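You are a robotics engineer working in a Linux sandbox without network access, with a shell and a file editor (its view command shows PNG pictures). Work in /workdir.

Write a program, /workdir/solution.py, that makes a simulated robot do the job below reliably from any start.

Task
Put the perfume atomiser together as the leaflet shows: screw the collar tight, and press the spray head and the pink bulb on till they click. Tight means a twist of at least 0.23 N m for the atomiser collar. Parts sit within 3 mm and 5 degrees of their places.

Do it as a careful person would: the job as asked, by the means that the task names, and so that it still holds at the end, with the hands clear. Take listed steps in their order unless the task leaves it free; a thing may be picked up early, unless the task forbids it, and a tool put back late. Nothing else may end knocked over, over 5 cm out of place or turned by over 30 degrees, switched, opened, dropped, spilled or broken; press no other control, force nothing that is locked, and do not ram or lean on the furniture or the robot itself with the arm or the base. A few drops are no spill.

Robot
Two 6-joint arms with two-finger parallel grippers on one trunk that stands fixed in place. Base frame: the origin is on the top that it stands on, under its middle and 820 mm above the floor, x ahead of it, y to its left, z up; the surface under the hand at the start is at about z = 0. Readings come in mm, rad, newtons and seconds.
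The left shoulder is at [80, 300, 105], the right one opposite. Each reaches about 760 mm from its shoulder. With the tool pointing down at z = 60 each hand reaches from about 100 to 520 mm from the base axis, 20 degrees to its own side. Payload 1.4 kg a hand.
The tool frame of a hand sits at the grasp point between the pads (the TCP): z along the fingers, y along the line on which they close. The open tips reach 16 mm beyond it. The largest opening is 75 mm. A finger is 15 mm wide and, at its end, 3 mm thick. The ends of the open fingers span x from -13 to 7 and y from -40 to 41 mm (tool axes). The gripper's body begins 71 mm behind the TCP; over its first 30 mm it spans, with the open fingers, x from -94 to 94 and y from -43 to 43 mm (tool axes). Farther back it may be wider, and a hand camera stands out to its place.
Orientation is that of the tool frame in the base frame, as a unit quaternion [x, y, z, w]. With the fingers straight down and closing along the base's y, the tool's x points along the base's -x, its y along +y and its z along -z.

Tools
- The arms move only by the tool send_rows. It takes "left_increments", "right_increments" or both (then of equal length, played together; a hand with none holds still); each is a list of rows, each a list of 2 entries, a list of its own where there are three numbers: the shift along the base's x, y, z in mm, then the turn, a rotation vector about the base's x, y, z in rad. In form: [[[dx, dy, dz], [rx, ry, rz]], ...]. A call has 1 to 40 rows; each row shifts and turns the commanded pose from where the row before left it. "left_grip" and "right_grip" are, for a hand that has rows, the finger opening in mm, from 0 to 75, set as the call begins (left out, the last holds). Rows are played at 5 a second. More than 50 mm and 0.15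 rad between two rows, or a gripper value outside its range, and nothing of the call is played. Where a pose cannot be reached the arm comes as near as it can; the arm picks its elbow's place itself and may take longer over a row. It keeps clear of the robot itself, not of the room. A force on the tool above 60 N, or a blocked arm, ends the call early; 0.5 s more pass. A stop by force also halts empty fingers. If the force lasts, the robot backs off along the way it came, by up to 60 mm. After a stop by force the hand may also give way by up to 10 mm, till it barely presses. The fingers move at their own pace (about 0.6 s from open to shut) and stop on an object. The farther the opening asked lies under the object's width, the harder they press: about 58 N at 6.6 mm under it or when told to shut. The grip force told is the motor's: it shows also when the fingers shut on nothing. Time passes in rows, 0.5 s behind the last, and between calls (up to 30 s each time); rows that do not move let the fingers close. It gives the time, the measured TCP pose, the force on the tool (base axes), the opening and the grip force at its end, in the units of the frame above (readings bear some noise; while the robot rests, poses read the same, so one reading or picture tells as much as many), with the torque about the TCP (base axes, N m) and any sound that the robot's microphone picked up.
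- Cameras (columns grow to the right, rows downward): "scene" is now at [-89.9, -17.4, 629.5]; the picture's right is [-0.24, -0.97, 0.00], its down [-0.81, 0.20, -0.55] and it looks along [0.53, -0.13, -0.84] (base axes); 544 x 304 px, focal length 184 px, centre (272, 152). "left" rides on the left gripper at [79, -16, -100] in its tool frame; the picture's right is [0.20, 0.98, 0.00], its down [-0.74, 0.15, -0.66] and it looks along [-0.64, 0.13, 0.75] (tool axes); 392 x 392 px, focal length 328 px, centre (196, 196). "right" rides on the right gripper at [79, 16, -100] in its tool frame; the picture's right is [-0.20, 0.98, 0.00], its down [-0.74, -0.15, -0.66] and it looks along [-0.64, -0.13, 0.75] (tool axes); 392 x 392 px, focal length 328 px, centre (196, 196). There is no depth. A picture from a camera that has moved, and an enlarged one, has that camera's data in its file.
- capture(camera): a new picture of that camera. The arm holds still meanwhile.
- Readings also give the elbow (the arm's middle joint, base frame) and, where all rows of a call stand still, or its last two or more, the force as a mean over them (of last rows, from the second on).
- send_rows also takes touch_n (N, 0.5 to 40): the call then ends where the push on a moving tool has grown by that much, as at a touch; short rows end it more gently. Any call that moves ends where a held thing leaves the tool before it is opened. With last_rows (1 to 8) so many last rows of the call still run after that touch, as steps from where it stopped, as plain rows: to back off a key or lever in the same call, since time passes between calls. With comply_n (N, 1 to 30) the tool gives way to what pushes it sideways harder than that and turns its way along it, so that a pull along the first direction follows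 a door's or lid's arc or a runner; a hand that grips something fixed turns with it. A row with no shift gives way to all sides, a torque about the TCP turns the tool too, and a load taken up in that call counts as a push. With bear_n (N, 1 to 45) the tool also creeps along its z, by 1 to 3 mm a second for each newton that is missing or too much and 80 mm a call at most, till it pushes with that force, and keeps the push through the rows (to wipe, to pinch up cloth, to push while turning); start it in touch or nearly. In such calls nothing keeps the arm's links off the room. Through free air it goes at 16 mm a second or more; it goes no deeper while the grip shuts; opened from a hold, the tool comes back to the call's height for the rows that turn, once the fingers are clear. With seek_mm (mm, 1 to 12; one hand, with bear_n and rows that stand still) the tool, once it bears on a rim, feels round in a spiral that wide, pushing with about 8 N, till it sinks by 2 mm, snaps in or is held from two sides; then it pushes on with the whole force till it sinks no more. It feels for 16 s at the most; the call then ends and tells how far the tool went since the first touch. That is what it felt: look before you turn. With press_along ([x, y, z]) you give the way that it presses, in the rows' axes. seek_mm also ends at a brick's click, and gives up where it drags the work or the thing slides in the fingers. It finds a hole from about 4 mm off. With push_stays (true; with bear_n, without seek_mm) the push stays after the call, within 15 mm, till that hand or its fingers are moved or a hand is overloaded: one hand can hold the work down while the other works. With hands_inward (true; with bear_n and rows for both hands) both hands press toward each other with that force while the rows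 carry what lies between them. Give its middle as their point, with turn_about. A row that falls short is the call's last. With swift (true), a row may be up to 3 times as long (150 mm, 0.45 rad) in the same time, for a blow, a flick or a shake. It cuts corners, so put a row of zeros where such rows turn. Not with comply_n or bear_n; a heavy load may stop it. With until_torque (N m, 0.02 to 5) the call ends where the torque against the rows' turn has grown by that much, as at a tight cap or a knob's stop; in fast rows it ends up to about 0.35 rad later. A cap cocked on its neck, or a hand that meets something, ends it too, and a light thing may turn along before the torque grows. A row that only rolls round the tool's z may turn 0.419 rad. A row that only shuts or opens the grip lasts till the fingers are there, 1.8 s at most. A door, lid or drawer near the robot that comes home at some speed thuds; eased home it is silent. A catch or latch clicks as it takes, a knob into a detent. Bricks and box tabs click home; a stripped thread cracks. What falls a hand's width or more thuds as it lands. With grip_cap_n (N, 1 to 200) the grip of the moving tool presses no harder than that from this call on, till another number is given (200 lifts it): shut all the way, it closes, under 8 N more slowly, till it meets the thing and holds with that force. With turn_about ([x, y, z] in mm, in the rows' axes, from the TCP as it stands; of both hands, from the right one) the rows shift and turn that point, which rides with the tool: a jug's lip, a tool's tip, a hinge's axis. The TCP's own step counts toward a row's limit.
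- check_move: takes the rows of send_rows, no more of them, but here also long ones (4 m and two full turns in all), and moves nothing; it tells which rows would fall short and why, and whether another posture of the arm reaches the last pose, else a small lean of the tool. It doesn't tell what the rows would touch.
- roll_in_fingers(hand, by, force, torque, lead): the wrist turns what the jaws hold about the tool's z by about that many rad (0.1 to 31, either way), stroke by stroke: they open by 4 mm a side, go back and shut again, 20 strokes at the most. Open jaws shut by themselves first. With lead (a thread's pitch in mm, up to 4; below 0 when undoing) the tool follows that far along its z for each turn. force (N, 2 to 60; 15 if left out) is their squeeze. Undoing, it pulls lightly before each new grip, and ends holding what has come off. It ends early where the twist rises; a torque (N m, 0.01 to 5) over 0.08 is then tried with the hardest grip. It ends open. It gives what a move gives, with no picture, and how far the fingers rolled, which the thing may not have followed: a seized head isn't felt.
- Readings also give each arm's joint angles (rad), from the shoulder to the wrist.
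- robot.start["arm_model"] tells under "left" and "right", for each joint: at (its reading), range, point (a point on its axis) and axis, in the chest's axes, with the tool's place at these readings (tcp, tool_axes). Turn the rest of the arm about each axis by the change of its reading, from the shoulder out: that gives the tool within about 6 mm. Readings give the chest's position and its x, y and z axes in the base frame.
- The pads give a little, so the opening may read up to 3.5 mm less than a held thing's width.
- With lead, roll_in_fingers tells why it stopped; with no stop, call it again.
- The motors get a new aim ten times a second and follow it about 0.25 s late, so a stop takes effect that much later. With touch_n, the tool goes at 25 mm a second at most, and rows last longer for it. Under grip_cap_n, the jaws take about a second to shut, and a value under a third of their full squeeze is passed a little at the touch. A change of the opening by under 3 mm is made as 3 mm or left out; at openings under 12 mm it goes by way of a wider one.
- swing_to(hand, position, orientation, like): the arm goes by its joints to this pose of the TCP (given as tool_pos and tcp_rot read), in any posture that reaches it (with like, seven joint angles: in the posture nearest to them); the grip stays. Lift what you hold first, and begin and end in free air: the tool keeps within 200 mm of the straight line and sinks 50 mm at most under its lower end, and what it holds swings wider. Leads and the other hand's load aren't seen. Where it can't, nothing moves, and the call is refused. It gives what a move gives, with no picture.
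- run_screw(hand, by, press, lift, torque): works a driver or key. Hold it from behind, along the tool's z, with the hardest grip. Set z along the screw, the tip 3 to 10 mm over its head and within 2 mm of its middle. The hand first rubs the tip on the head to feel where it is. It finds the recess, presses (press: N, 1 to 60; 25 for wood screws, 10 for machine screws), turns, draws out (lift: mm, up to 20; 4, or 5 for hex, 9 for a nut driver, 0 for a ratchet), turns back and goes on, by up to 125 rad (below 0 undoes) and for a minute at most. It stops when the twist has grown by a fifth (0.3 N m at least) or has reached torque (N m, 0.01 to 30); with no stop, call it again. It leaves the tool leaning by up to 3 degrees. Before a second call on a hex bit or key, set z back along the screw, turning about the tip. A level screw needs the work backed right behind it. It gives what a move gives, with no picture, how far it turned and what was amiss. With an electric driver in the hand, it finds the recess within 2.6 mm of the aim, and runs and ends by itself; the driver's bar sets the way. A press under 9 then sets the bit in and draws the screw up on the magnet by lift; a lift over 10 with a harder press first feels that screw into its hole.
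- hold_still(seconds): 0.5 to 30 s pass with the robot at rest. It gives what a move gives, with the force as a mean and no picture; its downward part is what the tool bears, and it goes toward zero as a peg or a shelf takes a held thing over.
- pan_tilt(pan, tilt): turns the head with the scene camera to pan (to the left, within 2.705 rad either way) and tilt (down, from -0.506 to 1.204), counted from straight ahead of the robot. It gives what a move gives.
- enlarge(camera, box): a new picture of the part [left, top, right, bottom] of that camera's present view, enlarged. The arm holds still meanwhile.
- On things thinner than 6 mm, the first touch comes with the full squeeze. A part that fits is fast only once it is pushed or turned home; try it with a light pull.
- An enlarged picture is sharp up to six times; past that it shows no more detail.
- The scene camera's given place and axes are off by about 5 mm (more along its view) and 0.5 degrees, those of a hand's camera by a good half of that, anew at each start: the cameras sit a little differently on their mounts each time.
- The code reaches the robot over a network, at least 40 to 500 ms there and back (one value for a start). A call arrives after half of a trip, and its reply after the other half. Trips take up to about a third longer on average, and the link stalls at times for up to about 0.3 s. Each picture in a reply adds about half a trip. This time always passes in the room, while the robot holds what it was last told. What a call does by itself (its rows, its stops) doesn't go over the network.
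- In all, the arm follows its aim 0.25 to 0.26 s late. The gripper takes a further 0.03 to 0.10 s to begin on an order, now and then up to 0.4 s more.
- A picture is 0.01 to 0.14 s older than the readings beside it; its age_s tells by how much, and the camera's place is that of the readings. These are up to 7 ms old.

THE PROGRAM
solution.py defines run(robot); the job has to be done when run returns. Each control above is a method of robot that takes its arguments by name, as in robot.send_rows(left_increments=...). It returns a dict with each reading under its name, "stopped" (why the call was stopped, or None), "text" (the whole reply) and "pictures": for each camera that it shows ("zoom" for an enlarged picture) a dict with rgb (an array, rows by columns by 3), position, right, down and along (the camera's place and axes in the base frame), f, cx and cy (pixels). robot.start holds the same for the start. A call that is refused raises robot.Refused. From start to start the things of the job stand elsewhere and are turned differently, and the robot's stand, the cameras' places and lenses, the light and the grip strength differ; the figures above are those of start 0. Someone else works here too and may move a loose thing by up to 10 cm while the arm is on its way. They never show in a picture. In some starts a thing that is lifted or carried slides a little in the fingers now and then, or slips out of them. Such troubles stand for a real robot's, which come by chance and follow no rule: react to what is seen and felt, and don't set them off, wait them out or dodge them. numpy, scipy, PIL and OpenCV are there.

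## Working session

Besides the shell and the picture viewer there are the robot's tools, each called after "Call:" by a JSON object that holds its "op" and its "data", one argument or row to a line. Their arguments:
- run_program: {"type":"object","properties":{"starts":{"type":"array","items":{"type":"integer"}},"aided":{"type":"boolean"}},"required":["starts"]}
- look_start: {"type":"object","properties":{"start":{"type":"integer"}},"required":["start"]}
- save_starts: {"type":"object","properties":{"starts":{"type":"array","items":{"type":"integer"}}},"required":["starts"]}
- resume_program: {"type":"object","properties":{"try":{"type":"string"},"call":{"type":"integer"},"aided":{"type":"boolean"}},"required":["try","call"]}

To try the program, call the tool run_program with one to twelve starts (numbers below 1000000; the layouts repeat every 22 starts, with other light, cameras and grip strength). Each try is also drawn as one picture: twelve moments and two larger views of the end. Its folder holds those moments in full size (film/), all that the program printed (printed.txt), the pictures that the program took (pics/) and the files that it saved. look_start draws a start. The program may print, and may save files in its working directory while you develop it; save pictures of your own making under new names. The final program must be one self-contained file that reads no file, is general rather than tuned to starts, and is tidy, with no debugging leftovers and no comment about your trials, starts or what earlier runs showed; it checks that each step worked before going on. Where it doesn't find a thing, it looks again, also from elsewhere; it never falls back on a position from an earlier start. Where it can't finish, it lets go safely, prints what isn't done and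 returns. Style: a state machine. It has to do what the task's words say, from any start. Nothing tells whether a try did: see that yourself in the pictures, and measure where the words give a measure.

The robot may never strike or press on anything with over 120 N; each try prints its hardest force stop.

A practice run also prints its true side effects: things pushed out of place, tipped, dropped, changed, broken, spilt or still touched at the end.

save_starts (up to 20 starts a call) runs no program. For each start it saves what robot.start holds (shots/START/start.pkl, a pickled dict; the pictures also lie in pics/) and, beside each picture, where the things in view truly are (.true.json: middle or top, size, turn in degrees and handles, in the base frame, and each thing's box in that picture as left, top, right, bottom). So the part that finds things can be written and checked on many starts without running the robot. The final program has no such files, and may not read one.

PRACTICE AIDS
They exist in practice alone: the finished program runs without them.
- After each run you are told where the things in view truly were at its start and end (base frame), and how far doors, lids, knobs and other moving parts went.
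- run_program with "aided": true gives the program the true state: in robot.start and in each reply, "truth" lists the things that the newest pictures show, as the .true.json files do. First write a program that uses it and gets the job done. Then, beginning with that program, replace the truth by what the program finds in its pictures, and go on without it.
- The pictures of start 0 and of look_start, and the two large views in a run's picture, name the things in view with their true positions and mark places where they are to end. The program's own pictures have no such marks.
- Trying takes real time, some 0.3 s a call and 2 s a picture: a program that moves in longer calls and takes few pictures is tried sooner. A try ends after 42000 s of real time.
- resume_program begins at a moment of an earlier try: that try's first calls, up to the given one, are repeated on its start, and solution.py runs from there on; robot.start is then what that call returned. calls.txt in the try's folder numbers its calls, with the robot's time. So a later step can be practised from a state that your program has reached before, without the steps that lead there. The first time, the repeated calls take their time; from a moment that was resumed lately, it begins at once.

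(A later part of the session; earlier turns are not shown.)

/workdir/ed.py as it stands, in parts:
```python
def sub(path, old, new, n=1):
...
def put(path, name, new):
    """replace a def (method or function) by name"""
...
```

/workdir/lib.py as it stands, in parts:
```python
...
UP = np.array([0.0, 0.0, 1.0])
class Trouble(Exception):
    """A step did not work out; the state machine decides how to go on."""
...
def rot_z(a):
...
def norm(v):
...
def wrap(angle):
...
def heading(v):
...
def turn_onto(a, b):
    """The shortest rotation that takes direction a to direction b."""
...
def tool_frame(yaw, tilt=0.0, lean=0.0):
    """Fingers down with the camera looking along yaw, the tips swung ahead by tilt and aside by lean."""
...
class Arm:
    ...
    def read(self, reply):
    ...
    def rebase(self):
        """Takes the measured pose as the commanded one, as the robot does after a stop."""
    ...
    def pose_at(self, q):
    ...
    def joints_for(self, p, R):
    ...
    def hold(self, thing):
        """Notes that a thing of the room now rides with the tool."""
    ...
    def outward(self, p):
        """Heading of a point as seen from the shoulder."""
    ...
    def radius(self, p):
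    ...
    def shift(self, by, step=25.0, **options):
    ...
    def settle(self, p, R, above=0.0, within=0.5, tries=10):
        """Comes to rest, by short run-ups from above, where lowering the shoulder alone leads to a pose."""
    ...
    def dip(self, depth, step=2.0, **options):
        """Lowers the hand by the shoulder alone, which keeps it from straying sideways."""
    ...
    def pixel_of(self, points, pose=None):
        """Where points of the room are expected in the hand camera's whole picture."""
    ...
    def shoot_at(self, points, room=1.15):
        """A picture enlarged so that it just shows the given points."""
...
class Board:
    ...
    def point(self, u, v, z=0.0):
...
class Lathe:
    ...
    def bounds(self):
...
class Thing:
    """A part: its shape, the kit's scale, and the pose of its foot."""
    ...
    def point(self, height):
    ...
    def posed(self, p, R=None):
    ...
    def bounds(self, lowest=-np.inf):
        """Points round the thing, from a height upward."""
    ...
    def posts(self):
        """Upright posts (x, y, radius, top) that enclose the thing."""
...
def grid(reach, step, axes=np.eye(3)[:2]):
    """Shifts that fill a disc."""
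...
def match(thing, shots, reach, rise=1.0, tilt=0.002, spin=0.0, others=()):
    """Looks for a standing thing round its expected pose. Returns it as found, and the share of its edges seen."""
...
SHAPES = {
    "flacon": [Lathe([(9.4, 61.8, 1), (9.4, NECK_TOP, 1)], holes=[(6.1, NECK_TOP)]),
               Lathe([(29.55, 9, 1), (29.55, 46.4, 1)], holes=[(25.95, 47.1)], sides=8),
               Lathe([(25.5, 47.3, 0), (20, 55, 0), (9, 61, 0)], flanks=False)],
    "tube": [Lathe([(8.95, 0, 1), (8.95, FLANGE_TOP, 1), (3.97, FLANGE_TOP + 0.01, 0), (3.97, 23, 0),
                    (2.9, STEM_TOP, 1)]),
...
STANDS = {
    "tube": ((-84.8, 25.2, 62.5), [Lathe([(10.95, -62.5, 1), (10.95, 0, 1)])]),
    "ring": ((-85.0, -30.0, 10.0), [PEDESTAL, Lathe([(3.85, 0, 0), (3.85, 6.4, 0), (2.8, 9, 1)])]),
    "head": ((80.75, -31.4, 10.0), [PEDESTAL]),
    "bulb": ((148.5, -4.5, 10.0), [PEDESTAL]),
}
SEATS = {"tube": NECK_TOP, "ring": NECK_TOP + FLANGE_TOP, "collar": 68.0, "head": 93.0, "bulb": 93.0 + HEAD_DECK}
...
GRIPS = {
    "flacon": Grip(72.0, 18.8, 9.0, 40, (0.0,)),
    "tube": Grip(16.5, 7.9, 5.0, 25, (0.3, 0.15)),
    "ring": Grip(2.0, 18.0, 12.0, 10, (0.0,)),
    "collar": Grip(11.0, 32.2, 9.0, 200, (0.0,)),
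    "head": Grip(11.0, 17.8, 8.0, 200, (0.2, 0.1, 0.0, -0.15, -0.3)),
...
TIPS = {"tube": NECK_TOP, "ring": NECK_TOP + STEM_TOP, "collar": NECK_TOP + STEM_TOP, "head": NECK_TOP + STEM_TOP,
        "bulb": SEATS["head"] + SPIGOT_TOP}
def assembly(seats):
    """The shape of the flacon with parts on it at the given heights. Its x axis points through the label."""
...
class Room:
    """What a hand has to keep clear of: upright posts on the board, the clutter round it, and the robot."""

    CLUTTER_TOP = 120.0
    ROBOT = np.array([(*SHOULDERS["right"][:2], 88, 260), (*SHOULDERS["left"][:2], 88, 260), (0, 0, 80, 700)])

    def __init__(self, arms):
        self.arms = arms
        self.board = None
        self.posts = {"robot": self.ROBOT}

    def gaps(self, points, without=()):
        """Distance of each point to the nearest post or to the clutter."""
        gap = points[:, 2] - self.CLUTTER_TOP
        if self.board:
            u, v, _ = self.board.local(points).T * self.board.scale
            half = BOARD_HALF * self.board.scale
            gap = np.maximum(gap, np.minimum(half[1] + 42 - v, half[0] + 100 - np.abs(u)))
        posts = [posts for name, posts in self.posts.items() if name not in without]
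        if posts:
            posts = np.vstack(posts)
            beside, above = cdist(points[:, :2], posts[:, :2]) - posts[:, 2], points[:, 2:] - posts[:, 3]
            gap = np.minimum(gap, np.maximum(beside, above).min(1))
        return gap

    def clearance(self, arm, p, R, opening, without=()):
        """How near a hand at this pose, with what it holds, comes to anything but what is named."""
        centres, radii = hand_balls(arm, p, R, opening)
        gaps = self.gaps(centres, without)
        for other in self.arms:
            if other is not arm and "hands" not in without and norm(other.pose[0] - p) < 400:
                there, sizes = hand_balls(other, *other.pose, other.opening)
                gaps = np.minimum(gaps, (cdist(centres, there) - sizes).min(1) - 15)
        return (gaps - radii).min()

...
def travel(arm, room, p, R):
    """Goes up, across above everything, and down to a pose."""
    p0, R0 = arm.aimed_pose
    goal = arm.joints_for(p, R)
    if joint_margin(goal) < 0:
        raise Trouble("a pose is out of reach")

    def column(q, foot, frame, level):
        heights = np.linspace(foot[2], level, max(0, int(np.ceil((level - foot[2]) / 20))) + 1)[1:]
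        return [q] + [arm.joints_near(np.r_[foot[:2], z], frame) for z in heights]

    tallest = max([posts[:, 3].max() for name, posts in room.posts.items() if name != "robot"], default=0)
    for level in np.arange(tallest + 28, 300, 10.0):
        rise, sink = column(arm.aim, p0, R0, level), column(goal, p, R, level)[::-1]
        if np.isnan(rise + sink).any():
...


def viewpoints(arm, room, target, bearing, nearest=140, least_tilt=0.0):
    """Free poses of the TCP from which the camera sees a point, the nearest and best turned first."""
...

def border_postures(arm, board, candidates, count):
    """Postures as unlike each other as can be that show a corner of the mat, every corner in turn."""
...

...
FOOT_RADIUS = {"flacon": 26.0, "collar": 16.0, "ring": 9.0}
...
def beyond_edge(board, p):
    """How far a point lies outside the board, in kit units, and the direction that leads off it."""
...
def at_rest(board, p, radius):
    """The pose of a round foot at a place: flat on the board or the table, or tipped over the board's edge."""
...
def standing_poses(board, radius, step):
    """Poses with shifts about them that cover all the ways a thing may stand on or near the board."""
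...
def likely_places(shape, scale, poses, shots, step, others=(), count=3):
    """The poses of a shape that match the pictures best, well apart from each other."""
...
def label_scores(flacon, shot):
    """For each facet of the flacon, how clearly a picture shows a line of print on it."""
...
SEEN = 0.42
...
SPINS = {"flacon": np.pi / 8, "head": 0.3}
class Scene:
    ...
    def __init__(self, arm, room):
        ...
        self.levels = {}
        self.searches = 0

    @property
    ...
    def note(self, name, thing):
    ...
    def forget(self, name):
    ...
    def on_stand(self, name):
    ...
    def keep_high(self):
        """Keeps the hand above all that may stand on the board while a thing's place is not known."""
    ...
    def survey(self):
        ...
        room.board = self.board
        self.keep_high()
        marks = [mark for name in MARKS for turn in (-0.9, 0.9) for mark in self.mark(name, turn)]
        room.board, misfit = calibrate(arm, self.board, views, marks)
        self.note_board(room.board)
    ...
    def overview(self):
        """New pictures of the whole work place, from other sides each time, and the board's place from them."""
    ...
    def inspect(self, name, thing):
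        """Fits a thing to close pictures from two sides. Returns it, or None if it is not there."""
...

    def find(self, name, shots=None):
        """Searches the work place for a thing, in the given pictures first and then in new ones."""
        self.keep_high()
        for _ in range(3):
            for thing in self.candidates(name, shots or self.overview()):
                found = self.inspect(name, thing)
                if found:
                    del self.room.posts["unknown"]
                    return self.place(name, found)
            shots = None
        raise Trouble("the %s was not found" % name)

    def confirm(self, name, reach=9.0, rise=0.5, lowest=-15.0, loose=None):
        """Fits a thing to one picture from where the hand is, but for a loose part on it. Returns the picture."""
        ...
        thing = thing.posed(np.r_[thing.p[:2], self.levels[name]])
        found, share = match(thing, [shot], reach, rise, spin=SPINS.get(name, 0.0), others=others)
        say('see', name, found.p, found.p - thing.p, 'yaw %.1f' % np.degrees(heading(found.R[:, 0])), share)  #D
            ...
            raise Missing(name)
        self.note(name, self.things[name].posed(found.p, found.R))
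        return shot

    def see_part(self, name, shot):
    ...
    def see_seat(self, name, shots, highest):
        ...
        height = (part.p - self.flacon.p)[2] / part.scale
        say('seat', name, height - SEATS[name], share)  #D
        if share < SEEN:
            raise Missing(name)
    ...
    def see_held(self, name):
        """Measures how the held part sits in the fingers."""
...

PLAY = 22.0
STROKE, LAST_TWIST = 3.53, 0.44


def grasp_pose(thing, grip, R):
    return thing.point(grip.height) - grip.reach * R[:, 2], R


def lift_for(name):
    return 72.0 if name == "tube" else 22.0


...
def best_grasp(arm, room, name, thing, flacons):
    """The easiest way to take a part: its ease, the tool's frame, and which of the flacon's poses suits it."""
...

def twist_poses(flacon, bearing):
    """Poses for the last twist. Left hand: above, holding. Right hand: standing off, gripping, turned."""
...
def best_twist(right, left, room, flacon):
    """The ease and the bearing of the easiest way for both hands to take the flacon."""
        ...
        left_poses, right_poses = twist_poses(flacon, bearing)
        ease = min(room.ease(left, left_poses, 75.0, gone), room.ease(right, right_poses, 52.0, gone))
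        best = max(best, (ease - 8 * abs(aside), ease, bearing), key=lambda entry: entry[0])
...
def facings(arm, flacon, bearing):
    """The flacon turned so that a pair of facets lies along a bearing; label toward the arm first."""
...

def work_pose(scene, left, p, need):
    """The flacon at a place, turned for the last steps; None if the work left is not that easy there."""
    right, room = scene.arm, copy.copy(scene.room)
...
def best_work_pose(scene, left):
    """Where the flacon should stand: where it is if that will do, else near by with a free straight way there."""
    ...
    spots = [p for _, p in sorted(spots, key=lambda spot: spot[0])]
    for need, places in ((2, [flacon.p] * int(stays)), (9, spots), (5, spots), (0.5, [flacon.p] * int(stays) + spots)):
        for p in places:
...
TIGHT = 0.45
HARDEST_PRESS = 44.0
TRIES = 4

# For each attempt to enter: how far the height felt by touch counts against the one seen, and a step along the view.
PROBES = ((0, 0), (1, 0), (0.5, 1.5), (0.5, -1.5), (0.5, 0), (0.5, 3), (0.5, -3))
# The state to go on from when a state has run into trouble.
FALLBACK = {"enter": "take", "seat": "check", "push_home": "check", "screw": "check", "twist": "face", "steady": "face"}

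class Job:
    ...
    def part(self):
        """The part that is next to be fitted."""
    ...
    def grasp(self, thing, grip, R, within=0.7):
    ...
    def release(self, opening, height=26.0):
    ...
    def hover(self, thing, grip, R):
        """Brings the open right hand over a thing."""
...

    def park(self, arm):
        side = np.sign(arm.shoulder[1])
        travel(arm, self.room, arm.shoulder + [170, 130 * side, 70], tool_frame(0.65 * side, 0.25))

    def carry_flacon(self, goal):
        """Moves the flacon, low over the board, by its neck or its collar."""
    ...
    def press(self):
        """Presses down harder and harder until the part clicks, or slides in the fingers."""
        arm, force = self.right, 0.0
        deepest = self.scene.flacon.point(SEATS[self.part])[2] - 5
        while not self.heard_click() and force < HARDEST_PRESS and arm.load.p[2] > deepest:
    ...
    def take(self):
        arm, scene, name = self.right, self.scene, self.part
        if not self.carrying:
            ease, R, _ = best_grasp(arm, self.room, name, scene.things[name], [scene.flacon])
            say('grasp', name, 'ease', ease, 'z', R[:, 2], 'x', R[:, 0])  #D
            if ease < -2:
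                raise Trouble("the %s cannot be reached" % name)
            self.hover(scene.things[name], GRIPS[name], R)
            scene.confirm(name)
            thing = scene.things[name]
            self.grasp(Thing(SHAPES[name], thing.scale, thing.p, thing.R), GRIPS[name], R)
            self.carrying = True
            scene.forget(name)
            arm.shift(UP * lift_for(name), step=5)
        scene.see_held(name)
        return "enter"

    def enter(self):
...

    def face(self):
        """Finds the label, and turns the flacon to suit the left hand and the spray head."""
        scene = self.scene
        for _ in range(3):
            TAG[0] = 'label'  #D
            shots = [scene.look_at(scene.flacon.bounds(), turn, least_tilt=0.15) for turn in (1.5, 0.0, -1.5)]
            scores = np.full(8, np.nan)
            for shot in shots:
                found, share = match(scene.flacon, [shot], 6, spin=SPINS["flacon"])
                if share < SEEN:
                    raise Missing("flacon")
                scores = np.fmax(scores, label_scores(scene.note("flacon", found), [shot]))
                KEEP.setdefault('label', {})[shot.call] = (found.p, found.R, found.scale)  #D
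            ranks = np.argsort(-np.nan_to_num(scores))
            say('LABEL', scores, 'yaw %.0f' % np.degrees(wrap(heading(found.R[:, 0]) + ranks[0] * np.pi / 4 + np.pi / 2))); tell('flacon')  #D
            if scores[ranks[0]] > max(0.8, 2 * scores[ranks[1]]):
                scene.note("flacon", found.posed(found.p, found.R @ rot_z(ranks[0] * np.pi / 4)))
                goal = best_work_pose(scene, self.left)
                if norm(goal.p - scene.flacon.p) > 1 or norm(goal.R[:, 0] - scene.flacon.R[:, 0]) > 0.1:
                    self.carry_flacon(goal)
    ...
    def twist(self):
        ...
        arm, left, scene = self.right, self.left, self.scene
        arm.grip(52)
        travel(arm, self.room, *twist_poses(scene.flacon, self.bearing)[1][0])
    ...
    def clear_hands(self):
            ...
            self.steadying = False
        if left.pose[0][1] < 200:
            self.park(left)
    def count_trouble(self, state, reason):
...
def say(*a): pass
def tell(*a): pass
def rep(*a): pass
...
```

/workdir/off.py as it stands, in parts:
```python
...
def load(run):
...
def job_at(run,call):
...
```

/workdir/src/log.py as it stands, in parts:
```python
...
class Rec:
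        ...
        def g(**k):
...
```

```bash
cd /workdir && python3 - <<'EOF'
from ed import *
# room: tall things far from the board, floor
sub('g','    CLUTTER_TOP = 120.0\n','    CLUTTER_TOP, FAR_TOP, FAR = 120.0, 280.0, 540.0\n')
sub('g','''            gap = np.maximum(gap, np.minimum(half[1] + 42 - v, half[0] + 100 - np.abs(u)))
''','''            gap = np.maximum(gap, np.minimum(half[1] + 42 - v, half[0] + 100 - np.abs(u)))
            gap = np.minimum(gap, np.maximum(points[:, 2] - self.FAR_TOP, self.FAR - np.abs(u)))
''')
sub('g','''        gaps = self.gaps(centres, without)
''','''        gaps = self.gaps(centres, without)
        if self.board:
            tips = ((centres - p) @ R[:, 2] > -5) | (radii == 0)
            gaps = np.minimum(gaps, centres[:, 2] - self.board.middle[2] + 22 * tips)
''')
sub('g','np.arange(tallest + 28, 300, 10.0)','np.arange(tallest + 28, 350, 10.0)')
# scene: label, seat
sub('j','''        self.searches = 0
''','''        self.labelled = False
        self.searches = 0
''')
sub('j','''        found, share = match(thing, [shot], reach, rise, spin=SPINS.get(name, 0.0), others=others)''','''        found, share = match(thing, [shot], reach, rise, spin=SPINS.get(name, 0.0) * (lowest < 0), others=others)''')
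sub('j','''        self.note(name, self.things[name].posed(found.p, found.R))
        return shot
''','''        if name == "flacon" and label_scores(found, shot).max() > 5.5:
            found.R, self.labelled = found.R @ rot_z(label_scores(found, shot).argmax() * np.pi / 4), True
            say('LABEL', label_scores(found, shot).max(), 'yaw %.0f' % np.degrees(wrap(heading(found.R[:, 0]) + np.pi / 2))); tell('flacon')  #D
        self.note(name, self.things[name].posed(found.p, found.R))
        return shot
''')
put('j','look_at','''
    def turn_to(self, points, turn, nearest=140, least_tilt=0.0):
        """Takes the camera to where it has points in view, from about that turn off the line from the shoulder."""
        middle = (points.min(0) + points.max(0)) / 2
        for pose in viewpoints(self.arm, self.room, middle, self.arm.outward(middle) + turn, nearest, least_tilt):
            pixels = self.arm.pixel_of(points, pose) / self.arm.picture_size
            if np.abs(pixels - 0.5).max() < 0.48:
                return travel(self.arm, self.room, *pose)
        raise Trouble("there is no place to look from")

    def look_at(self, points, turn):
        self.turn_to(points, turn)
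        return self.arm.shoot_at(points, 1.3)
''')
sub('j','''        self.keep_high()
        for _ in range(3):''','''        self.keep_high()
        self.labelled = self.labelled and name != "flacon"
        for _ in range(3):''')
sub('j','''        say('seat', name, height - SEATS[name], share)  #D
        if share < SEEN:''','''        share = max(share, match(part, shots, 2.0, tilt=0.02, others=others)[1])
        say('seat', name, height - SEATS[name], share, 'yaw %.1f' % np.degrees(heading(self.flacon.R.T @ -part.R[:, 1])))  #D
        if share < 0.35:''')
# plan
put('k_1','grasp_pose','''
def grasp_pose(thing, grip, R):
    """The tool's pose for a grip. A low thing is taken nearer the fingertips, so that they clear its support."""
    middle = thing.point(grip.height)
    depth = middle[2] - thing.bounds()[:, 2].min() - 0.5 - 5 * abs(R[2, 0])
    return middle - max(grip.reach, FINGERTIPS + depth / R[2, 2]) * R[:, 2], R
''')
sub('k_1','PLAY = 22.0\n','FINGERTIPS, PLAY, TWIST_OPENING = 16.0, 22.0, 48.0\n')
sub('k_1','room.ease(right, right_poses, 52.0, gone)','room.ease(right, right_poses, TWIST_OPENING, gone)')
sub('k_1','''def twist_poses(''','''def best_regrip(arm, room, name, thing):
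    """The frame of the tool, as nearly along a leaning or lying part as can be, and its tilt against the part."""
    grip, choices = GRIPS[name], []
    for yaw in np.arange(0, 2 * np.pi, 0.1):
        for tilt in np.arange(-3.1, 3.1, 0.1):
            R = turn_onto(UP, thing.axis) @ tool_frame(yaw, tilt)
            if R[2, 2] < -0.7 and abs(R[2, 1]) < 0.08:
                choices.append((abs(tilt) + 2 * abs(R[2, 1]), tilt, R))
    for need in (4, 0):
        for _, tilt, R in sorted(choices, key=lambda choice: choice[0]):
            p = grasp_pose(thing, grip, R)[0]
            if room.ease(arm, [(p, R), (p + 12 * UP, R)], grip.width + PLAY, [name, name + " stand"]) > need:
                return R, tilt
    raise Trouble("the %s cannot be reached" % name)


def best_set_down(scene, tilt, opening):
    """A pose of the tool with that tilt which sets the held part down on a free place of the board."""
    arm, board = scene.arm, scene.board
    places = [p for p in board.middle + grid(190, 10) if beyond_edge(board, p)[0] < -28 and 215 < arm.radius(p) < 370]
    free = scene.room.gaps(np.array(places))
    for i in np.argsort(-free):
        for turn in (1.5, -1.5, 1.0, -1.0, 0.0):
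            R = tool_frame(arm.outward(places[i]) + turn, tilt)
            points = arm.held.bounds() @ R.T
            p = places[i] - np.r_[points[:, :2].mean(0), points[:, 2].min()]
            if scene.room.ease(arm, [(p, R), (p + 12 * UP, R)], opening) > 4:
                return p, R
    raise Trouble("there is no place to set the part down")


def twist_poses(''')
put('k_1','work_pose','''
def work_pose(scene, left, p, need, unhindered):
    """The flacon at a place, turned for the last steps; None if the work left is not that easy there."""
    right, room = scene.arm, copy.copy(scene.room)
    flacon = Thing(assembly({"tube": SEATS["tube"], "collar": SEATS["collar"]}), scene.board.scale, p)
    room.posts = {**room.posts, "flacon": np.vstack([flacon.posts(), [*p[:2], 22, flacon.point(TIPS["bulb"])[2]]])}
    strokes = [(flacon.point(z), tool_frame(right.outward(p) + turn))
               for z, turn in ((134, STROKE / 2), (102, 0.0), (102, -STROKE / 2))]
    if room.ease(right, strokes, 54.0, ["flacon", "tube", "hands"]) < need:
        return None
    ease, bearing = best_twist(right, left, room, flacon)
    if ease < need:
        return None
    choices = facings(right, flacon, bearing)
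    for name, best in unhindered.items():
        ease, _, chosen = best_grasp(right, room, name, scene.things[name], choices)
        if best > 0 and ease < min(need, best - 1):
            return None
        choices = [chosen] if name == "head" else choices
    return choices[0]
''')
sub('k_1','''    for need, places in (''','''    room = copy.copy(scene.room)
    room.posts = {name: posts for name, posts in room.posts.items() if name != "flacon"}
    turned = facings(arm, flacon.posed((spots + [flacon.p])[0]), 0.0)
    unhindered = {name: best_grasp(arm, room, name, scene.things[name], turned)[0] for name in SEATS if name in scene.things}
    for need, places in (''')
sub('k_1','work_pose(scene, left, p, need)\n','work_pose(scene, left, p, need, unhindered)\n')
# job
sub('k_2','HARDEST_PRESS = 44.0','HARDEST_PRESS = 56.0')
sub('k_2','"""Presses down harder and harder until the part clicks, or slides in the fingers."""','"""Presses down harder and harder until the part clicks, or the hand sinks further than its joints give."""')
sub('k_2','SEATS[self.part])[2] - 5','SEATS[self.part])[2] - 15')
put('k_2','park','''
    def park(self, arm):
        place, R = PARKS[arm.name]
        travel(arm, self.room, arm.shoulder + place, R)
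''')
sub('k_2','TRIES = 4\n','TRIES = 4\nPARKS = {"right": ([190, -90, 70], tool_frame(-0.45, 0.25)), "left": ([250, -70, 225], tool_frame(-0.3, 0.9))}\n')
sub('k_2','''            if ease < -2:
                raise Trouble("the %s cannot be reached" % name)
            self.hover(scene.things[name], GRIPS[name], R)
            scene.confirm(name)
            thing = scene.things[name]
            self.grasp(Thing(SHAPES[name], thing.scale, thing.p, thing.R), GRIPS[name], R)
            self.carrying = True
            scene.forget(name)
            arm.shift(UP * lift_for(name), step=5)
        scene.see_held(name)
        return "enter"
''','''            if ease < 0:
                return "stand_up"
            self.pick_up(R, lift_for(name))
        scene.see_held(name)
        return "enter"

    def stand_up(self):
        """Turns a part that cannot be taken as it is toward upright, and sets it down on a free place."""
        arm, scene, name = self.right, self.scene, self.part
        self.count_trouble("stand_up", "the %s cannot be set upright" % name)
        R, tilt = best_regrip(arm, self.room, name, scene.things[name])
        say('regrip', name, 'tilt', tilt, 'z', R[:, 2], 'x', R[:, 0])  #D
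        self.pick_up(R, 12.0)
        self.set_down(np.clip(tilt, -0.65, 0.7))
        scene.find(name, guess=scene.things[name])
        return "make_room"
''')
sub('k_2','''    def carry_flacon(self, goal):''','''    def pick_up(self, R, lift):
        arm, scene, name = self.right, self.scene, self.part
        self.hover(scene.things[name], GRIPS[name], R)
        scene.confirm(name)
        self.grasp(scene.things[name], GRIPS[name], R)
        arm.held.shape, self.carrying = SHAPES[name], True
        scene.forget(name)
        arm.shift(UP * lift, step=5)

    def set_down(self, tilt):
        arm, opening = self.right, GRIPS[self.part].width + PLAY
        p, R = best_set_down(self.scene, tilt, opening)
        travel(arm, self.room, p + 12 * UP, R)
        arm.settle(p + 4 * UP, R, within=2.0)
        arm.dip(4.5, 1.5)
        rep(arm, 'set down')  #D
        self.scene.place(self.part, arm.load)
        self.release(opening, 60.0)

    def carry_flacon(self, goal):''')
sub('j','def find(self, name, shots=None):\n        """Searches the work place for a thing, in the given pictures first and then in new ones."""','def find(self, name, shots=None, guess=None):\n        """Searches the work place for a thing."""')
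put('j','candidates','''
    def candidates(self, name, shots, guess):
        """Where a thing may be: at the guess, then as the given pictures show, then as new ones show."""
        if guess:
            yield guess.posed(at_rest(self.board, guess.p, 1)[0], turn_onto(guess.axis, UP) @ guess.R)
        for _ in range(3):
            shots = shots or self.overview()
            if name in STANDS:
                yield self.on_stand(name)
            if name in FOOT_RADIUS:
                spins = np.arange(3) * np.pi / 12 if name == "flacon" else [0.0]
                poses = [(p, R @ rot_z(spin), shifts)
                         for p, R, shifts in standing_poses(self.board, FOOT_RADIUS[name], 2.0) for spin in spins]
                shape = assembly(self.seats) if name == "flacon" else SHAPES[name]
                yield from likely_places(shape, self.board.scale, poses, shots, 2.0)
            shots = None
''')
sub('j','''        for _ in range(3):
            for thing in self.candidates(name, shots or self.overview()):
                found = self.inspect(name, thing)
                if found:
                    del self.room.posts["unknown"]
                    return self.place(name, found)
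            shots = None
''','''        for thing in self.candidates(name, shots, guess):
            found = self.inspect(name, thing)
            if found:
                del self.room.posts["unknown"]
                return self.place(name, found)
''')
put('k_2','face','''
    def face(self):
        """Finds the label, and turns the flacon to suit the left hand and the spray head."""
        scene = self.scene
        for turn in (0.0, -1.6, 1.6):
            if not scene.labelled:
                scene.turn_to(scene.flacon.bounds(), turn, least_tilt=0.15)
                scene.confirm("flacon")
        if not scene.labelled:
            self.count_trouble("face", "the flacon's label was not found")
            self.carry_flacon(scene.flacon.posed(scene.flacon.p, rot_z(-2.6) @ scene.flacon.R))
            return "face"
        if self.tight:
            return "check" if self.part == "collar" else "make_room"
        goal = best_work_pose(scene, self.left)
        if norm(goal.p - scene.flacon.p) > 1 or norm(goal.R[:, 0] - scene.flacon.R[:, 0]) > 0.2:
            self.carry_flacon(goal)
        return "steady"
''')
sub('k_2','arm.grip(52)','arm.grip(TWIST_OPENING)',2)
sub('k_2','''        if not self.carrying:
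            arm.grip(min(75.0, arm.opening + 20))''','''        if arm.held and not self.carrying:
            arm.grip(min(75.0, arm.opening + 16))''')
sub('k_2','if left.pose[0][1] < 200:','if left.pose[0][1] < 180:')
sub('k_2','''FALLBACK = {"enter": "take", "seat"''','''FALLBACK = {"enter": "take", "stand_up": "take", "seat"''')
EOF
python3 build.py; cat > t.py <<'EOF'
from off import *
import time
j=job_at('034_start5',66); s=j.scene
t=time.time(); g=best_work_pose(s,j.left); print(g.p,time.time()-t)
R,tilt=best_regrip(j.right,j.room,'collar',s.things['collar']); print(R,tilt,time.time()-t)
a=j.right; p=grasp_pose(s.things['collar'],GRIPS['collar'],R)[0]; a.q=a.joints_for(p,R); a.hold(s.things['collar']); s.forget('collar')
print(best_set_down(s,tilt,54),time.time()-t)
for n,arm in (('left',j.left),('right',j.right)):
    print(n, arm.joints_for(arm.shoulder+PARKS[n][0],PARKS[n][1]))
l=j.left; l.run=lambda path:print(np.array([l.pose_at(q)[0] for q in path])[::3].round().tolist())
mid=s.flacon.point(50)
for st in (5,16,0):
    l.read(pickle.load(open('shots/%d/start.pkl'%st,'rb'))); l.rebase()
    s.board.middle=np.array({5:[300,-154,0.],16:[260,-337,0.],0:[270,-330,0.]}[st]); mid=s.board.point(-150,0,50)
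    travel(l,j.room,*next(viewpoints(l,j.room,mid,l.outward(mid)-0.6,220,0.15)))
EOF
python3 t.py
```

```text
[ 334.78 -172.43   -2.3 ] 0.2720165252685547
[[-0.17 -0.99  0.03]
 [-0.97  0.17  0.19]
 [-0.19 -0.   -0.98]] 0.6000000000000032 0.49453163146972656
(array([ 243.6 , -147.56,   15.99]), array([[ 0.5 , -0.8 , -0.34],
       [-0.66, -0.6 ,  0.45],
       [-0.56,  0.  , -0.83]])) 0.5121052265167236
left [-0.26 -0.43  1.51  1.16  1.61  0.03]
right [-0.44 -0.28  1.85  1.32  1.6  -0.02]
[[398.0, 294.0, 133.0], [398.0, 294.0, 190.0], [387.0, 266.0, 213.0], [367.0, 228.0, 217.0], [343.0, 195.0, 219.0], [316.0, 166.0, 219.0], [288.0, 142.0, 216.0], [258.0, 123.0, 211.0], [248.0, 118.0, 173.0]]
[[236.0, 461.0, 133.0], [236.0, 461.0, 190.0], [236.0, 461.0, 227.0], [236.0, 461.0, 264.0], [236.0, 461.0, 311.0], [250.0, 456.0, 342.0], [291.0, 434.0, 349.0], [329.0, 403.0, 355.0], [363.0, 364.0, 360.0], [391.0, 317.0, 363.0], [411.0, 264.0, 364.0], [423.0, 206.0, 365.0], [424.0, 143.0, 364.0], [414.0, 79.0, 361.0], [392.0, 16.0, 358.0], [359.0, -46.0, 353.0], [315.0, -103.0, 347.0], [260.0, -153.0, 339.0], [260.0, -153.0, 279.0], [260.0, -153.0, 220.0], [260.0, -153.0, 160.0]]
[[397.0, 299.0, 153.0], [397.0, 299.0, 212.0], [397.0, 299.0, 271.0], [397.0, 299.0, 330.0], [410.0, 266.0, 351.0], [421.0, 211.0, 352.0], [424.0, 151.0, 353.0], [416.0, 89.0, 353.0], [397.0, 26.0, 353.0], [366.0, -36.0, 352.0], [323.0, -94.0, 351.0], [269.0, -146.0, 349.0], [269.0, -146.0, 292.0], [269.0, -146.0, 235.0], [269.0, -146.0, 178.0]]
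```

Call:
{"op": "run_program", "data": {
  "starts": [5,6,7,8,16,0],
  "aided": true
}}

```text
start 5: the program ran to its end; ended at 733 s after 404 calls; force stops 0; side effects: none; picture: runs/035_start5/film.png
truly, at the start (base frame, mm): cut glass flacon middle [285.0, -150.0, 35.0], turned -9.0 degrees; dip tube middle [335.0, -83.0, 42.0], turned -97.0 degrees; atomiser collar middle [352.0, 22.0, 5.0], turned -142.0 degrees; atomiser bulb middle [279.0, -298.0, 34.0], turned -97.0 degrees; hair dryer switch middle [397.0, 359.0, 38.0], turned to -0.0 degrees (shut 0.0, open 50.0); hair dryer middle [378.0, 327.0, 27.0], turned -95.0 degrees; hot roller middle [409.0, 415.0, 21.0], turned 85.0 degrees; curling wand cord middle [526.0, -364.0, 40.0]; roller heater lid middle [565.0, 297.0, 92.0], turned to -0.0 degrees (shut 0.0, open 95.0); toothbrush charger middle [540.0, -318.0, 8.0], turned -95.0 degrees; rechargeable cell middle [360.0, -435.0, -1.0], turned -75.0 degrees; roller heater middle [565.0, 297.0, 26.0], turned -95.0 degrees; atomiser parts board middle [302.0, -160.0, 24.0], turned -97.0 degrees; sprung minus contact middle [483.0, -454.0, 15.0], slid to -0.0 (shut 0.0, open 4.0); curling wand switch middle [255.0, -425.0, 35.0], turned to -0.0 degrees (shut 0.0, open 50.0); battery charger middle [496.0, -455.0, 5.0], turned -95.0 degrees
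truly, at the end (base frame, mm): cut glass flacon middle [278.0, -152.0, 35.0], turned -71.0 degrees; dip tube middle [278.0, -152.0, 57.0], turned -167.0 degrees; atomiser collar middle [278.0, -152.0, 71.0], turned -71.0 degrees; spray head middle [272.0, -154.0, 99.0], turned -70.0 degrees; atomiser bulb middle [278.0, -152.0, 130.0], turned -46.0 degrees; curling wand switch middle [255.0, -425.0, 35.0], turned to -0.0 degrees (shut 0.0, open 50.0); curling wand middle [252.0, -525.0, 9.0], turned -95.0 degrees; rechargeable cell middle [360.0, -435.0, -1.0], turned -75.0 degrees; lavender oil bottle middle [359.0, -619.0, 57.0], turned -95.0 degrees; sprung minus contact middle [483.0, -454.0, 15.0], slid to -0.0 (shut 0.0, open 4.0); atomiser parts board middle [302.0, -160.0, 24.0], turned -97.0 degrees; battery charger middle [496.0, -455.0, 5.0], turned -95.0 degrees; curling wand cord middle [526.0, -364.0, 40.0]; diffuser button middle [423.0, -610.0, 12.0], slid to -0.0 (shut 0.0, open 3.0); hair dryer middle [378.0, 327.0, 27.0], turned -95.0 degrees; oil diffuser lid middle [495.0, -615.0, 99.0], turned to -0.0 degrees (shut 0.0, open 100.0)
truly, parts that move: hair dryer switch turns from 0 (shut) to 50 (open) degrees: -0 at the start, -0 to -0 on the way, -0 at the end; roller heater lid turns from 0 (shut) to 95 (open) degrees: -0 at the start, -0 to -0 on the way, -0 at the end; sprung minus contact slides from 0 (shut) to 4 (open) mm: -0 at the start, -0 to -0 on the way, -0 at the end; curling wand switch turns from 0 (shut) to 50 (open) degrees: -0 at the start, -0 to -0 on the way, -0 at the end; wax heat dial turns from 0 (shut) to 140 (open) degrees: 0 at the start, 0 to 0 on the way, 0 at the end; ultrasonic cleaner lid turns from 0 (shut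) to 100 (open) degrees: -0 at the start, -0 to -0 on the way, -0 at the end; roller heater switch turns from 0 (shut) to 50 (open) degrees: -0 at the start, -0 to -0 on the way, -0 at the end; nail lamp button slides from 0 (shut) to 3 (open) mm: -0 at the start, -0 to -0 on the way, -0 at the end
The atomiser is put together.

start 6: the program ran to its end; ended at 2214 s after 805 calls; force stops 0; side effects: atom bulb is still touched; picture: runs/035_start6/film.png
truly, at the start (base frame, mm): cut glass flacon middle [258.0, -47.0, 36.0], turned 38.0 degrees; atomiser collar middle [385.0, -44.0, 7.0], turned 59.0 degrees; atomiser bulb middle [364.0, -178.0, 35.0], turned -75.0 degrees; curling wand switch middle [346.0, -316.0, 35.0], turned to -0.0 degrees (shut 0.0, open 50.0); rechargeable cell middle [449.0, -294.0, -1.0], turned -57.0 degrees; wax heat dial middle [380.0, 224.0, 31.0], turned to 0.0 degrees (shut 0.0, open 140.0); curling wand middle [373.0, -413.0, 9.0], turned -77.0 degrees; wax warmer middle [466.0, 244.0, 28.0], turned -77.0 degrees; roller heater switch middle [373.0, 377.0, 19.0], turned to -0.0 degrees (shut 0.0, open 50.0); roller heater lid middle [425.0, 465.0, 92.0], turned to -0.0 degrees (shut 0.0, open 95.0); wax warmer cord middle [575.0, 341.0, 74.0]; sprung minus contact middle [573.0, -275.0, 15.0], slid to -0.0 (shut 0.0, open 4.0); lavender oil bottle middle [504.0, -470.0, 57.0], turned -77.0 degrees; roller heater middle [425.0, 465.0, 26.0], turned -77.0 degrees; battery charger middle [585.0, -273.0, 5.0], turned -77.0 degrees; wax warmer plug middle [591.0, 334.0, 251.0], turned -77.0 degrees
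truly, at the end (base frame, mm): cut glass flacon middle [396.0, 37.0, 36.0], turned -3.0 degrees; dip tube middle [396.0, 36.0, 58.0], turned -121.0 degrees; atomiser collar middle [396.0, 37.0, 73.0], turned 46.0 degrees; spray head middle [244.0, -398.0, 151.0], turned -104.0 degrees; atomiser bulb middle [248.0, -398.0, 183.0], turned -130.0 degrees; curling wand switch middle [347.0, -316.0, 35.0], turned to -0.0 degrees (shut 0.0, open 50.0); curling wand middle [373.0, -413.0, 9.0], turned -78.0 degrees; lavender oil bottle pump middle [498.0, -472.0, 147.0], slid to -0.0 (shut 0.0, open 14.0); rose face cloth middle [208.0, -592.0, -7.0], its own corners [[345.0, -700.0, -7.0], [318.0, -462.0, -7.0], [77.0, -488.0, -7.0], [105.0, -726.0, -7.0]], 100% lying open; rechargeable cell middle [449.0, -294.0, -1.0], turned -57.0 degrees; lavender oil bottle middle [504.0, -470.0, 57.0], turned -77.0 degrees; wax warmer plug middle [591.0, 334.0, 251.0], turned -77.0 degrees; roller drawer middle [145.0, -288.0, -131.0], slid to 0.0 (shut 0.0, open 240.0); diffuser button middle [562.0, -442.0, 12.0], slid to -0.0 (shut 0.0, open 3.0); wax warmer middle [466.0, 244.0, 28.0], turned -77.0 degrees; roller heater lid middle [425.0, 465.0, 92.0], turned to -0.0 degrees (shut 0.0, open 95.0)
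truly, parts that move: curling wand switch turns from 0 (shut) to 50 (open) degrees: -0 at the start, -0 to -0 on the way, -0 at the end; wax heat dial turns from 0 (shut) to 140 (open) degrees: 0 at the start, 0 to 0 on the way, 0 at the end; roller heater switch turns from 0 (shut) to 50 (open) degrees: -0 at the start, -0 to -0 on the way, -0 at the end; roller heater lid turns from 0 (shut) to 95 (open) degrees: -0 at the start, -0 to -0 on the way, -0 at the end; sprung minus contact slides from 0 (shut) to 4 (open) mm: -0 at the start, -0 to -0 on the way, -0 at the end; hair dryer switch turns from 0 (shut) to 50 (open) degrees: -0 at the start, -0 to -0 on the way, -0 at the end; lavender oil bottle pump slides from 0 (shut) to 14 (open) mm: -0 at the start, -0 to -0 on the way, -0 at the end; nail lamp button slides from 0 (shut) to 3 (open) mm: -0 at the start, -0 to -0 on the way, -0 at the end
Not finished: the flacon was not found. Still to be fitted: bulb.

start 7: the program ran to its end; ended at 1196 s after 711 calls; force stops 0; side effects: none; picture: runs/035_start7/film.png
truly, at the start (base frame, mm): cut glass flacon middle [270.0, -40.0, 40.0], turned 62.0 degrees; dip tube middle [339.0, 59.0, 47.0], turned -80.0 degrees; atomiser collar middle [393.0, 37.0, 10.0], turned 165.0 degrees; atomiser bulb middle [349.0, -179.0, 38.0], turned -80.0 degrees; curling wand switch middle [338.0, -329.0, 36.0], turned to -0.0 degrees (shut 0.0, open 50.0); wax heat dial middle [395.0, 210.0, 32.0], turned to 0.0 degrees (shut 0.0, open 140.0); wax warmer middle [482.0, 226.0, 30.0], turned -80.0 degrees; roller heater switch middle [393.0, 363.0, 20.0], turned to -0.0 degrees (shut 0.0, open 50.0); rechargeable cell middle [442.0, -311.0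, 0.0], turned -60.0 degrees; curling wand middle [360.0, -426.0, 10.0], turned -80.0 degrees; roller heater lid middle [449.0, 449.0, 94.0], turned to -0.0 degrees (shut 0.0, open 95.0); wax warmer cord middle [595.0, 318.0, 75.0]; roller heater middle [450.0, 449.0, 27.0], turned -80.0 degrees; sprung minus contact middle [566.0, -298.0, 16.0], slid to -0.0 (shut 0.0, open 4.0); battery charger middle [578.0, -295.0, 6.0], turned -80.0 degrees; lavender oil bottle pump middle [482.0, -491.0, 149.0], slid to -0.0 (shut 0.0, open 14.0)
truly, at the end (base frame, mm): cut glass flacon middle [254.0, -47.0, 40.0], turned -153.0 degrees; dip tube middle [254.0, -47.0, 63.0], turned 57.0 degrees; atomiser collar middle [254.0, -47.0, 79.0], turned 26.0 degrees; spray head middle [252.0, -53.0, 109.0], turned -18.0 degrees; atomiser bulb middle [254.0, -46.0, 142.0], turned -51.0 degrees; curling wand switch middle [338.0, -329.0, 36.0], turned to -0.0 degrees (shut 0.0, open 50.0); curling wand middle [360.0, -426.0, 10.0], turned -80.0 degrees; lavender oil bottle pump middle [482.0, -491.0, 149.0], slid to -0.0 (shut 0.0, open 14.0); rechargeable cell middle [442.0, -311.0, 0.0], turned -60.0 degrees; rose face cloth middle [187.0, -598.0, -5.0], its own corners [[320.0, -712.0, -5.0], [303.0, -473.0, -5.0], [61.0, -489.0, -5.0], [79.0, -727.0, -5.0]], 100% lying open; lavender oil bottle middle [489.0, -489.0, 59.0], turned -80.0 degrees; wax heat dial middle [395.0, 210.0, 32.0], turned to 0.0 degrees (shut 0.0, open 140.0); wax warmer plug middle [611.0, 310.0, 252.0], turned -80.0 degrees; wax warmer middle [482.0, 226.0, 30.0], turned -80.0 degrees; roller heater lid middle [449.0, 449.0, 94.0], turned to -0.0 degrees (shut 0.0, open 95.0); nail lamp plug middle [647.0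, 113.0, 252.0], turned -80.0 degrees
truly, parts that move: curling wand switch turns from 0 (shut) to 50 (open) degrees: -0 at the start, -0 to -0 on the way, -0 at the end; wax heat dial turns from 0 (shut) to 140 (open) degrees: 0 at the start, 0 to 0 on the way, 0 at the end; roller heater switch turns from 0 (shut) to 50 (open) degrees: -0 at the start, -0 to -0 on the way, -0 at the end; roller heater lid turns from 0 (shut) to 95 (open) degrees: -0 at the start, -0 to -0 on the way, -0 at the end; sprung minus contact slides from 0 (shut) to 4 (open) mm: -0 at the start, -0 to -0 on the way, -0 at the end; lavender oil bottle pump slides from 0 (shut) to 14 (open) mm: -0 at the start, -0 to -0 on the way, -0 at the end; nail lamp button slides from 0 (shut) to 3 (open) mm: -0 at the start, -0 to -0 on the way, -0 at the end; hair dryer switch turns from 0 (shut) to 50 (open) degrees: -0 at the start, -0 to -0 on the way, -0 at the end
The atomiser is put together.

start 8: the program ran to its end; ended at 768 s after 379 calls; force stops 0; side effects: none; picture: runs/035_start8/film.png
truly, at the start (base frame, mm): cut glass flacon middle [361.0, 12.0, 40.0], turned 168.0 degrees; atomiser collar middle [292.0, -213.0, 10.0], turned -161.0 degrees; spray head middle [338.0, -262.0, 26.0], turned -76.0 degrees; atomiser bulb middle [388.0, -321.0, 38.0], turned -76.0 degrees; roller heater lid middle [440.0, 318.0, 93.0], turned to -0.0 degrees (shut 0.0, open 95.0); roller heater middle [441.0, 318.0, 27.0], turned -76.0 degrees; roller heater switch middle [391.0, 228.0, 20.0], turned to -0.0 degrees (shut 0.0, open 50.0); atomiser parts board middle [357.0, -173.0, 28.0], turned -76.0 degrees; hot roller middle [255.0, 379.0, 22.0], turned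 104.0 degrees; hair dryer middle [254.0, 286.0, 28.0], turned -76.0 degrees; rechargeable cell middle [485.0, -440.0, 0.0], turned -56.0 degrees; wax warmer cord middle [594.0, 198.0, 75.0]; roller heater plug middle [553.0, 414.0, 252.0], turned -76.0 degrees; wax warmer middle [487.0, 98.0, 29.0], turned -76.0 degrees; curling wand cord middle [618.0, -319.0, 41.0]; curling wand middle [412.0, -561.0, 10.0], turned -76.0 degrees
truly, at the end (base frame, mm): cut glass flacon middle [276.0, -47.0, 40.0], turned 177.0 degrees; dip tube middle [276.0, -48.0, 63.0], turned -54.0 degrees; atomiser collar middle [276.0, -47.0, 79.0], turned 94.0 degrees; spray head middle [271.0, -52.0, 109.0], turned -48.0 degrees; atomiser bulb middle [277.0, -47.0, 142.0], turned -19.0 degrees; curling wand switch middle [383.0, -465.0, 36.0], turned to -0.0 degrees (shut 0.0, open 50.0); curling wand middle [412.0, -561.0, 10.0], turned -76.0 degrees; rechargeable cell middle [485.0, -440.0, 0.0], turned -56.0 degrees; atomiser parts board middle [356.0, -174.0, 28.0], turned -76.0 degrees; roller heater lid middle [440.0, 318.0, 93.0], turned to -0.0 degrees (shut 0.0, open 95.0); wax warmer plug middle [610.0, 191.0, 252.0], turned -76.0 degrees; roller heater plug middle [553.0, 414.0, 252.0], turned -76.0 degrees; hair dryer middle [254.0, 286.0, 28.0], turned -76.0 degrees; roller drawer middle [142.0, -452.0, -130.0], slid to 40.2 (shut 0.0, open 240.0); lavender oil bottle pump middle [538.0, -617.0, 149.0], slid to -0.0 (shut 0.0, open 14.0); hot roller middle [255.0, 379.0, 22.0], turned 104.0 degrees
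truly, parts that move: roller heater lid turns from 0 (shut) to 95 (open) degrees: -0 at the start, -0 to -0 on the way, -0 at the end; roller heater switch turns from 0 (shut) to 50 (open) degrees: -0 at the start, -0 to -0 on the way, -0 at the end; curling wand switch turns from 0 (shut) to 50 (open) degrees: -0 at the start, -0 to -0 on the way, -0 at the end; wax heat dial turns from 0 (shut) to 140 (open) degrees: 0 at the start, 0 to 0 on the way, 0 at the end; nail lamp button slides from 0 (shut) to 3 (open) mm: -0 at the start, -0 to -0 on the way, -0 at the end; lavender oil bottle pump slides from 0 (shut) to 14 (open) mm: -0 at the start, -0 to -0 on the way, -0 at the end; roller drawer slides from 0 (shut) to 240 (open) mm: 40.2 at the start, 40.2 to 40.2 on the way, 40.2 at the end; wide middle drawer slides from 0 (shut) to 240 (open) mm: 0 at the start, 0 to 0 on the way, 0 at the end
The atomiser is put together.

start 16: the program ran to its end; ended at 126 s after 46 calls; force stops 0; side effects: none; picture: runs/035_start16/film.png
truly, at the start (base frame, mm): cut glass flacon middle [333.0, -180.0, 40.0], turned 163.0 degrees; atomiser collar middle [339.0, -349.0, 11.0], turned -41.0 degrees; atomiser bulb middle [228.0, -481.0, 39.0], turned -100.0 degrees; nail lamp middle [472.0, -345.0, 46.0], turned -100.0 degrees; atomiser leaflet middle [417.0, 488.0, 126.0], turned -101.0 degrees; atomiser parts board middle [260.0, -337.0, 28.0], turned -100.0 degrees; wax heat dial middle [414.0, -121.0, 33.0], turned to 0.0 degrees (shut 0.0, open 140.0); wax warmer middle [501.0, -137.0, 31.0], turned -101.0 degrees; nail lamp cord middle [603.0, -290.0, 74.0]; curling wand cord middle [445.0, -571.0, 42.0]; toothbrush charger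 plug middle [579.0, -497.0, 253.0], turned -100.0 degrees; hot roller middle [408.0, 216.0, 23.0], turned 80.0 degrees; wax warmer cord middle [640.0, -91.0, 76.0]; cleaner start button middle [497.0, 291.0, 18.0], slid to -0.0 (shut 0.0, open 3.0); hair dryer middle [368.0, 131.0, 29.0], turned -100.0 degrees; wax warmer plug middle [652.0, -104.0, 253.0], turned -100.0 degrees
truly, at the end (base frame, mm): cut glass flacon middle [333.0, -180.0, 40.0], turned 163.0 degrees; atomiser collar middle [339.0, -349.0, 11.0], turned -41.0 degrees; atomiser bulb middle [228.0, -481.0, 39.0], turned -100.0 degrees; atomiser leaflet middle [417.0, 488.0, 126.0], turned -101.0 degrees; atomiser parts board middle [260.0, -337.0, 28.0], turned -100.0 degrees; nail lamp middle [472.0, -345.0, 46.0], turned -100.0 degrees; curling wand cord middle [445.0, -571.0, 42.0]; rechargeable cell middle [273.0, -625.0, 1.0], turned -80.0 degrees; toothbrush charger middle [464.0, -527.0, 10.0], turned -101.0 degrees; hot roller middle [408.0, 216.0, 23.0], turned 80.0 degrees; cleaner start button middle [497.0, 291.0, 18.0], slid to -0.0 (shut 0.0, open 3.0); toothbrush charger cord middle [567.0, -482.0, 78.0]; hair dryer middle [368.0, 131.0, 29.0], turned -100.0 degrees; curling wand middle [156.0, -704.0, 11.0], turned -100.0 degrees; wax heat dial middle [414.0, -121.0, 33.0], turned to 0.0 degrees (shut 0.0, open 140.0); toothbrush charger plug middle [579.0, -497.0, 253.0], turned -100.0 degrees
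truly, parts that move: wax heat dial turns from 0 (shut) to 140 (open) degrees: 0 at the start, 0 to 0 on the way, 0 at the end; cleaner start button slides from 0 (shut) to 3 (open) mm: -0 at the start, -0 to -0 on the way, -0 at the end; ultrasonic cleaner lid turns from 0 (shut) to 100 (open) degrees: -0 at the start, -0 to -0 on the way, -0 at the end; hair dryer switch turns from 0 (shut) to 50 (open) degrees: -0 at the start, -0 to -0 on the way, -0 at the end; roller heater switch turns from 0 (shut) to 50 (open) degrees: -0 at the start, -0 to -0 on the way, -0 at the end; roller heater lid turns from 0 (shut) to 95 (open) degrees: -0 at the start, -0 to -0 on the way, -0 at the end; curling wand switch turns from 0 (shut) to 50 (open) degrees: -0 at the start, -0 to -0 on the way, -0 at the end; sprung minus contact slides from 0 (shut) to 4 (open) mm: -0 at the start, -0 to -0 on the way, -0 at the end
Not finished: there is no place to work on the flacon. Still to be fitted: tube, ring, collar, head, bulb.

start 0: the program ran to its end; ended at 125 s after 46 calls; force stops 0; side effects: none; picture: runs/035_start0/film.png
truly, at the start (base frame, mm): cut glass flacon middle [265.0, -125.0, 49.0], turned 137.0 degrees; atomiser collar middle [275.0, -312.0, 18.0], turned 102.0 degrees; spray head middle [202.0, -384.0, 35.0], turned -97.0 degrees; atomiser bulb middle [229.0, -459.0, 47.0], turned -97.0 degrees; curling wand switch middle [180.0, -579.0, 44.0], turned to -0.0 degrees (shut 0.0, open 50.0); hot roller middle [361.0, 256.0, 30.0], turned 83.0 degrees; cleaner start button middle [445.0, 337.0, 25.0], slid to -0.0 (shut 0.0, open 3.0); curling wand middle [174.0, -679.0, 18.0], turned -97.0 degrees; ultrasonic cleaner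 lid middle [522.0, 378.0, 99.0], turned to -0.0 degrees (shut 0.0, open 100.0); ultrasonic cleaner middle [518.0, 379.0, 47.0], turned -97.0 degrees; hair dryer middle [327.0, 169.0, 35.0], turned -97.0 degrees; rechargeable cell middle [285.0, -592.0, 8.0], turned -77.0 degrees; hair dryer cord middle [577.0, 272.0, 55.0]; roller heater lid middle [513.0, 133.0, 101.0], turned to -0.0 degrees (shut 0.0, open 95.0); roller heater middle [513.0, 133.0, 35.0], turned -97.0 degrees; atomiser leaflet middle [349.0, 517.0, 132.0], turned -98.0 degrees
truly, at the end (base frame, mm): cut glass flacon middle [265.0, -125.0, 49.0], turned 137.0 degrees; atomiser collar middle [275.0, -312.0, 18.0], turned 102.0 degrees; spray head middle [202.0, -384.0, 35.0], turned -97.0 degrees; atomiser bulb middle [229.0, -459.0, 47.0], turned -97.0 degrees; hot roller middle [361.0, 256.0, 30.0], turned 83.0 degrees; cleaner start button middle [445.0, 337.0, 25.0], slid to -0.0 (shut 0.0, open 3.0); ultrasonic cleaner lid middle [522.0, 378.0, 99.0], turned to -0.0 degrees (shut 0.0, open 100.0); ultrasonic cleaner middle [518.0, 379.0, 47.0], turned -97.0 degrees; hair dryer middle [327.0, 169.0, 35.0], turned -97.0 degrees; atomiser parts board middle [252.0, -306.0, 36.0], turned -97.0 degrees; hair dryer cord middle [577.0, 272.0, 55.0]; roller heater lid middle [513.0, 133.0, 101.0], turned to -0.0 degrees (shut 0.0, open 95.0); roller heater middle [513.0, 133.0, 35.0], turned -97.0 degrees; atomiser leaflet middle [349.0, 517.0, 132.0], turned -98.0 degrees; rechargeable cell middle [285.0, -592.0, 8.0], turned -77.0 degrees; roller heater cord middle [638.0, 193.0, 81.0]
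truly, parts that move: curling wand switch turns from 0 (shut) to 50 (open) degrees: -0 at the start, -0 to -0 on the way, -0 at the end; cleaner start button slides from 0 (shut) to 3 (open) mm: -0 at the start, -0 to -0 on the way, -0 at the end; ultrasonic cleaner lid turns from 0 (shut) to 100 (open) degrees: -0 at the start, -0 to -0 on the way, -0 at the end; roller heater lid turns from 0 (shut) to 95 (open) degrees: -0 at the start, -0 to -0 on the way, -0 at the end; roller heater switch turns from 0 (shut) to 50 (open) degrees: -0 at the start, -0 to -0 on the way, -0 at the end; wax heat dial turns from 0 (shut) to 140 (open) degrees: 0 at the start, 0 to 0 on the way, 0 at the end; hair dryer switch turns from 0 (shut) to 50 (open) degrees: -0 at the start, -0 to -0 on the way, -0 at the end
Not finished: there is no place to work on the flacon. Still to be fitted: tube, ring, collar, head, bulb.
```

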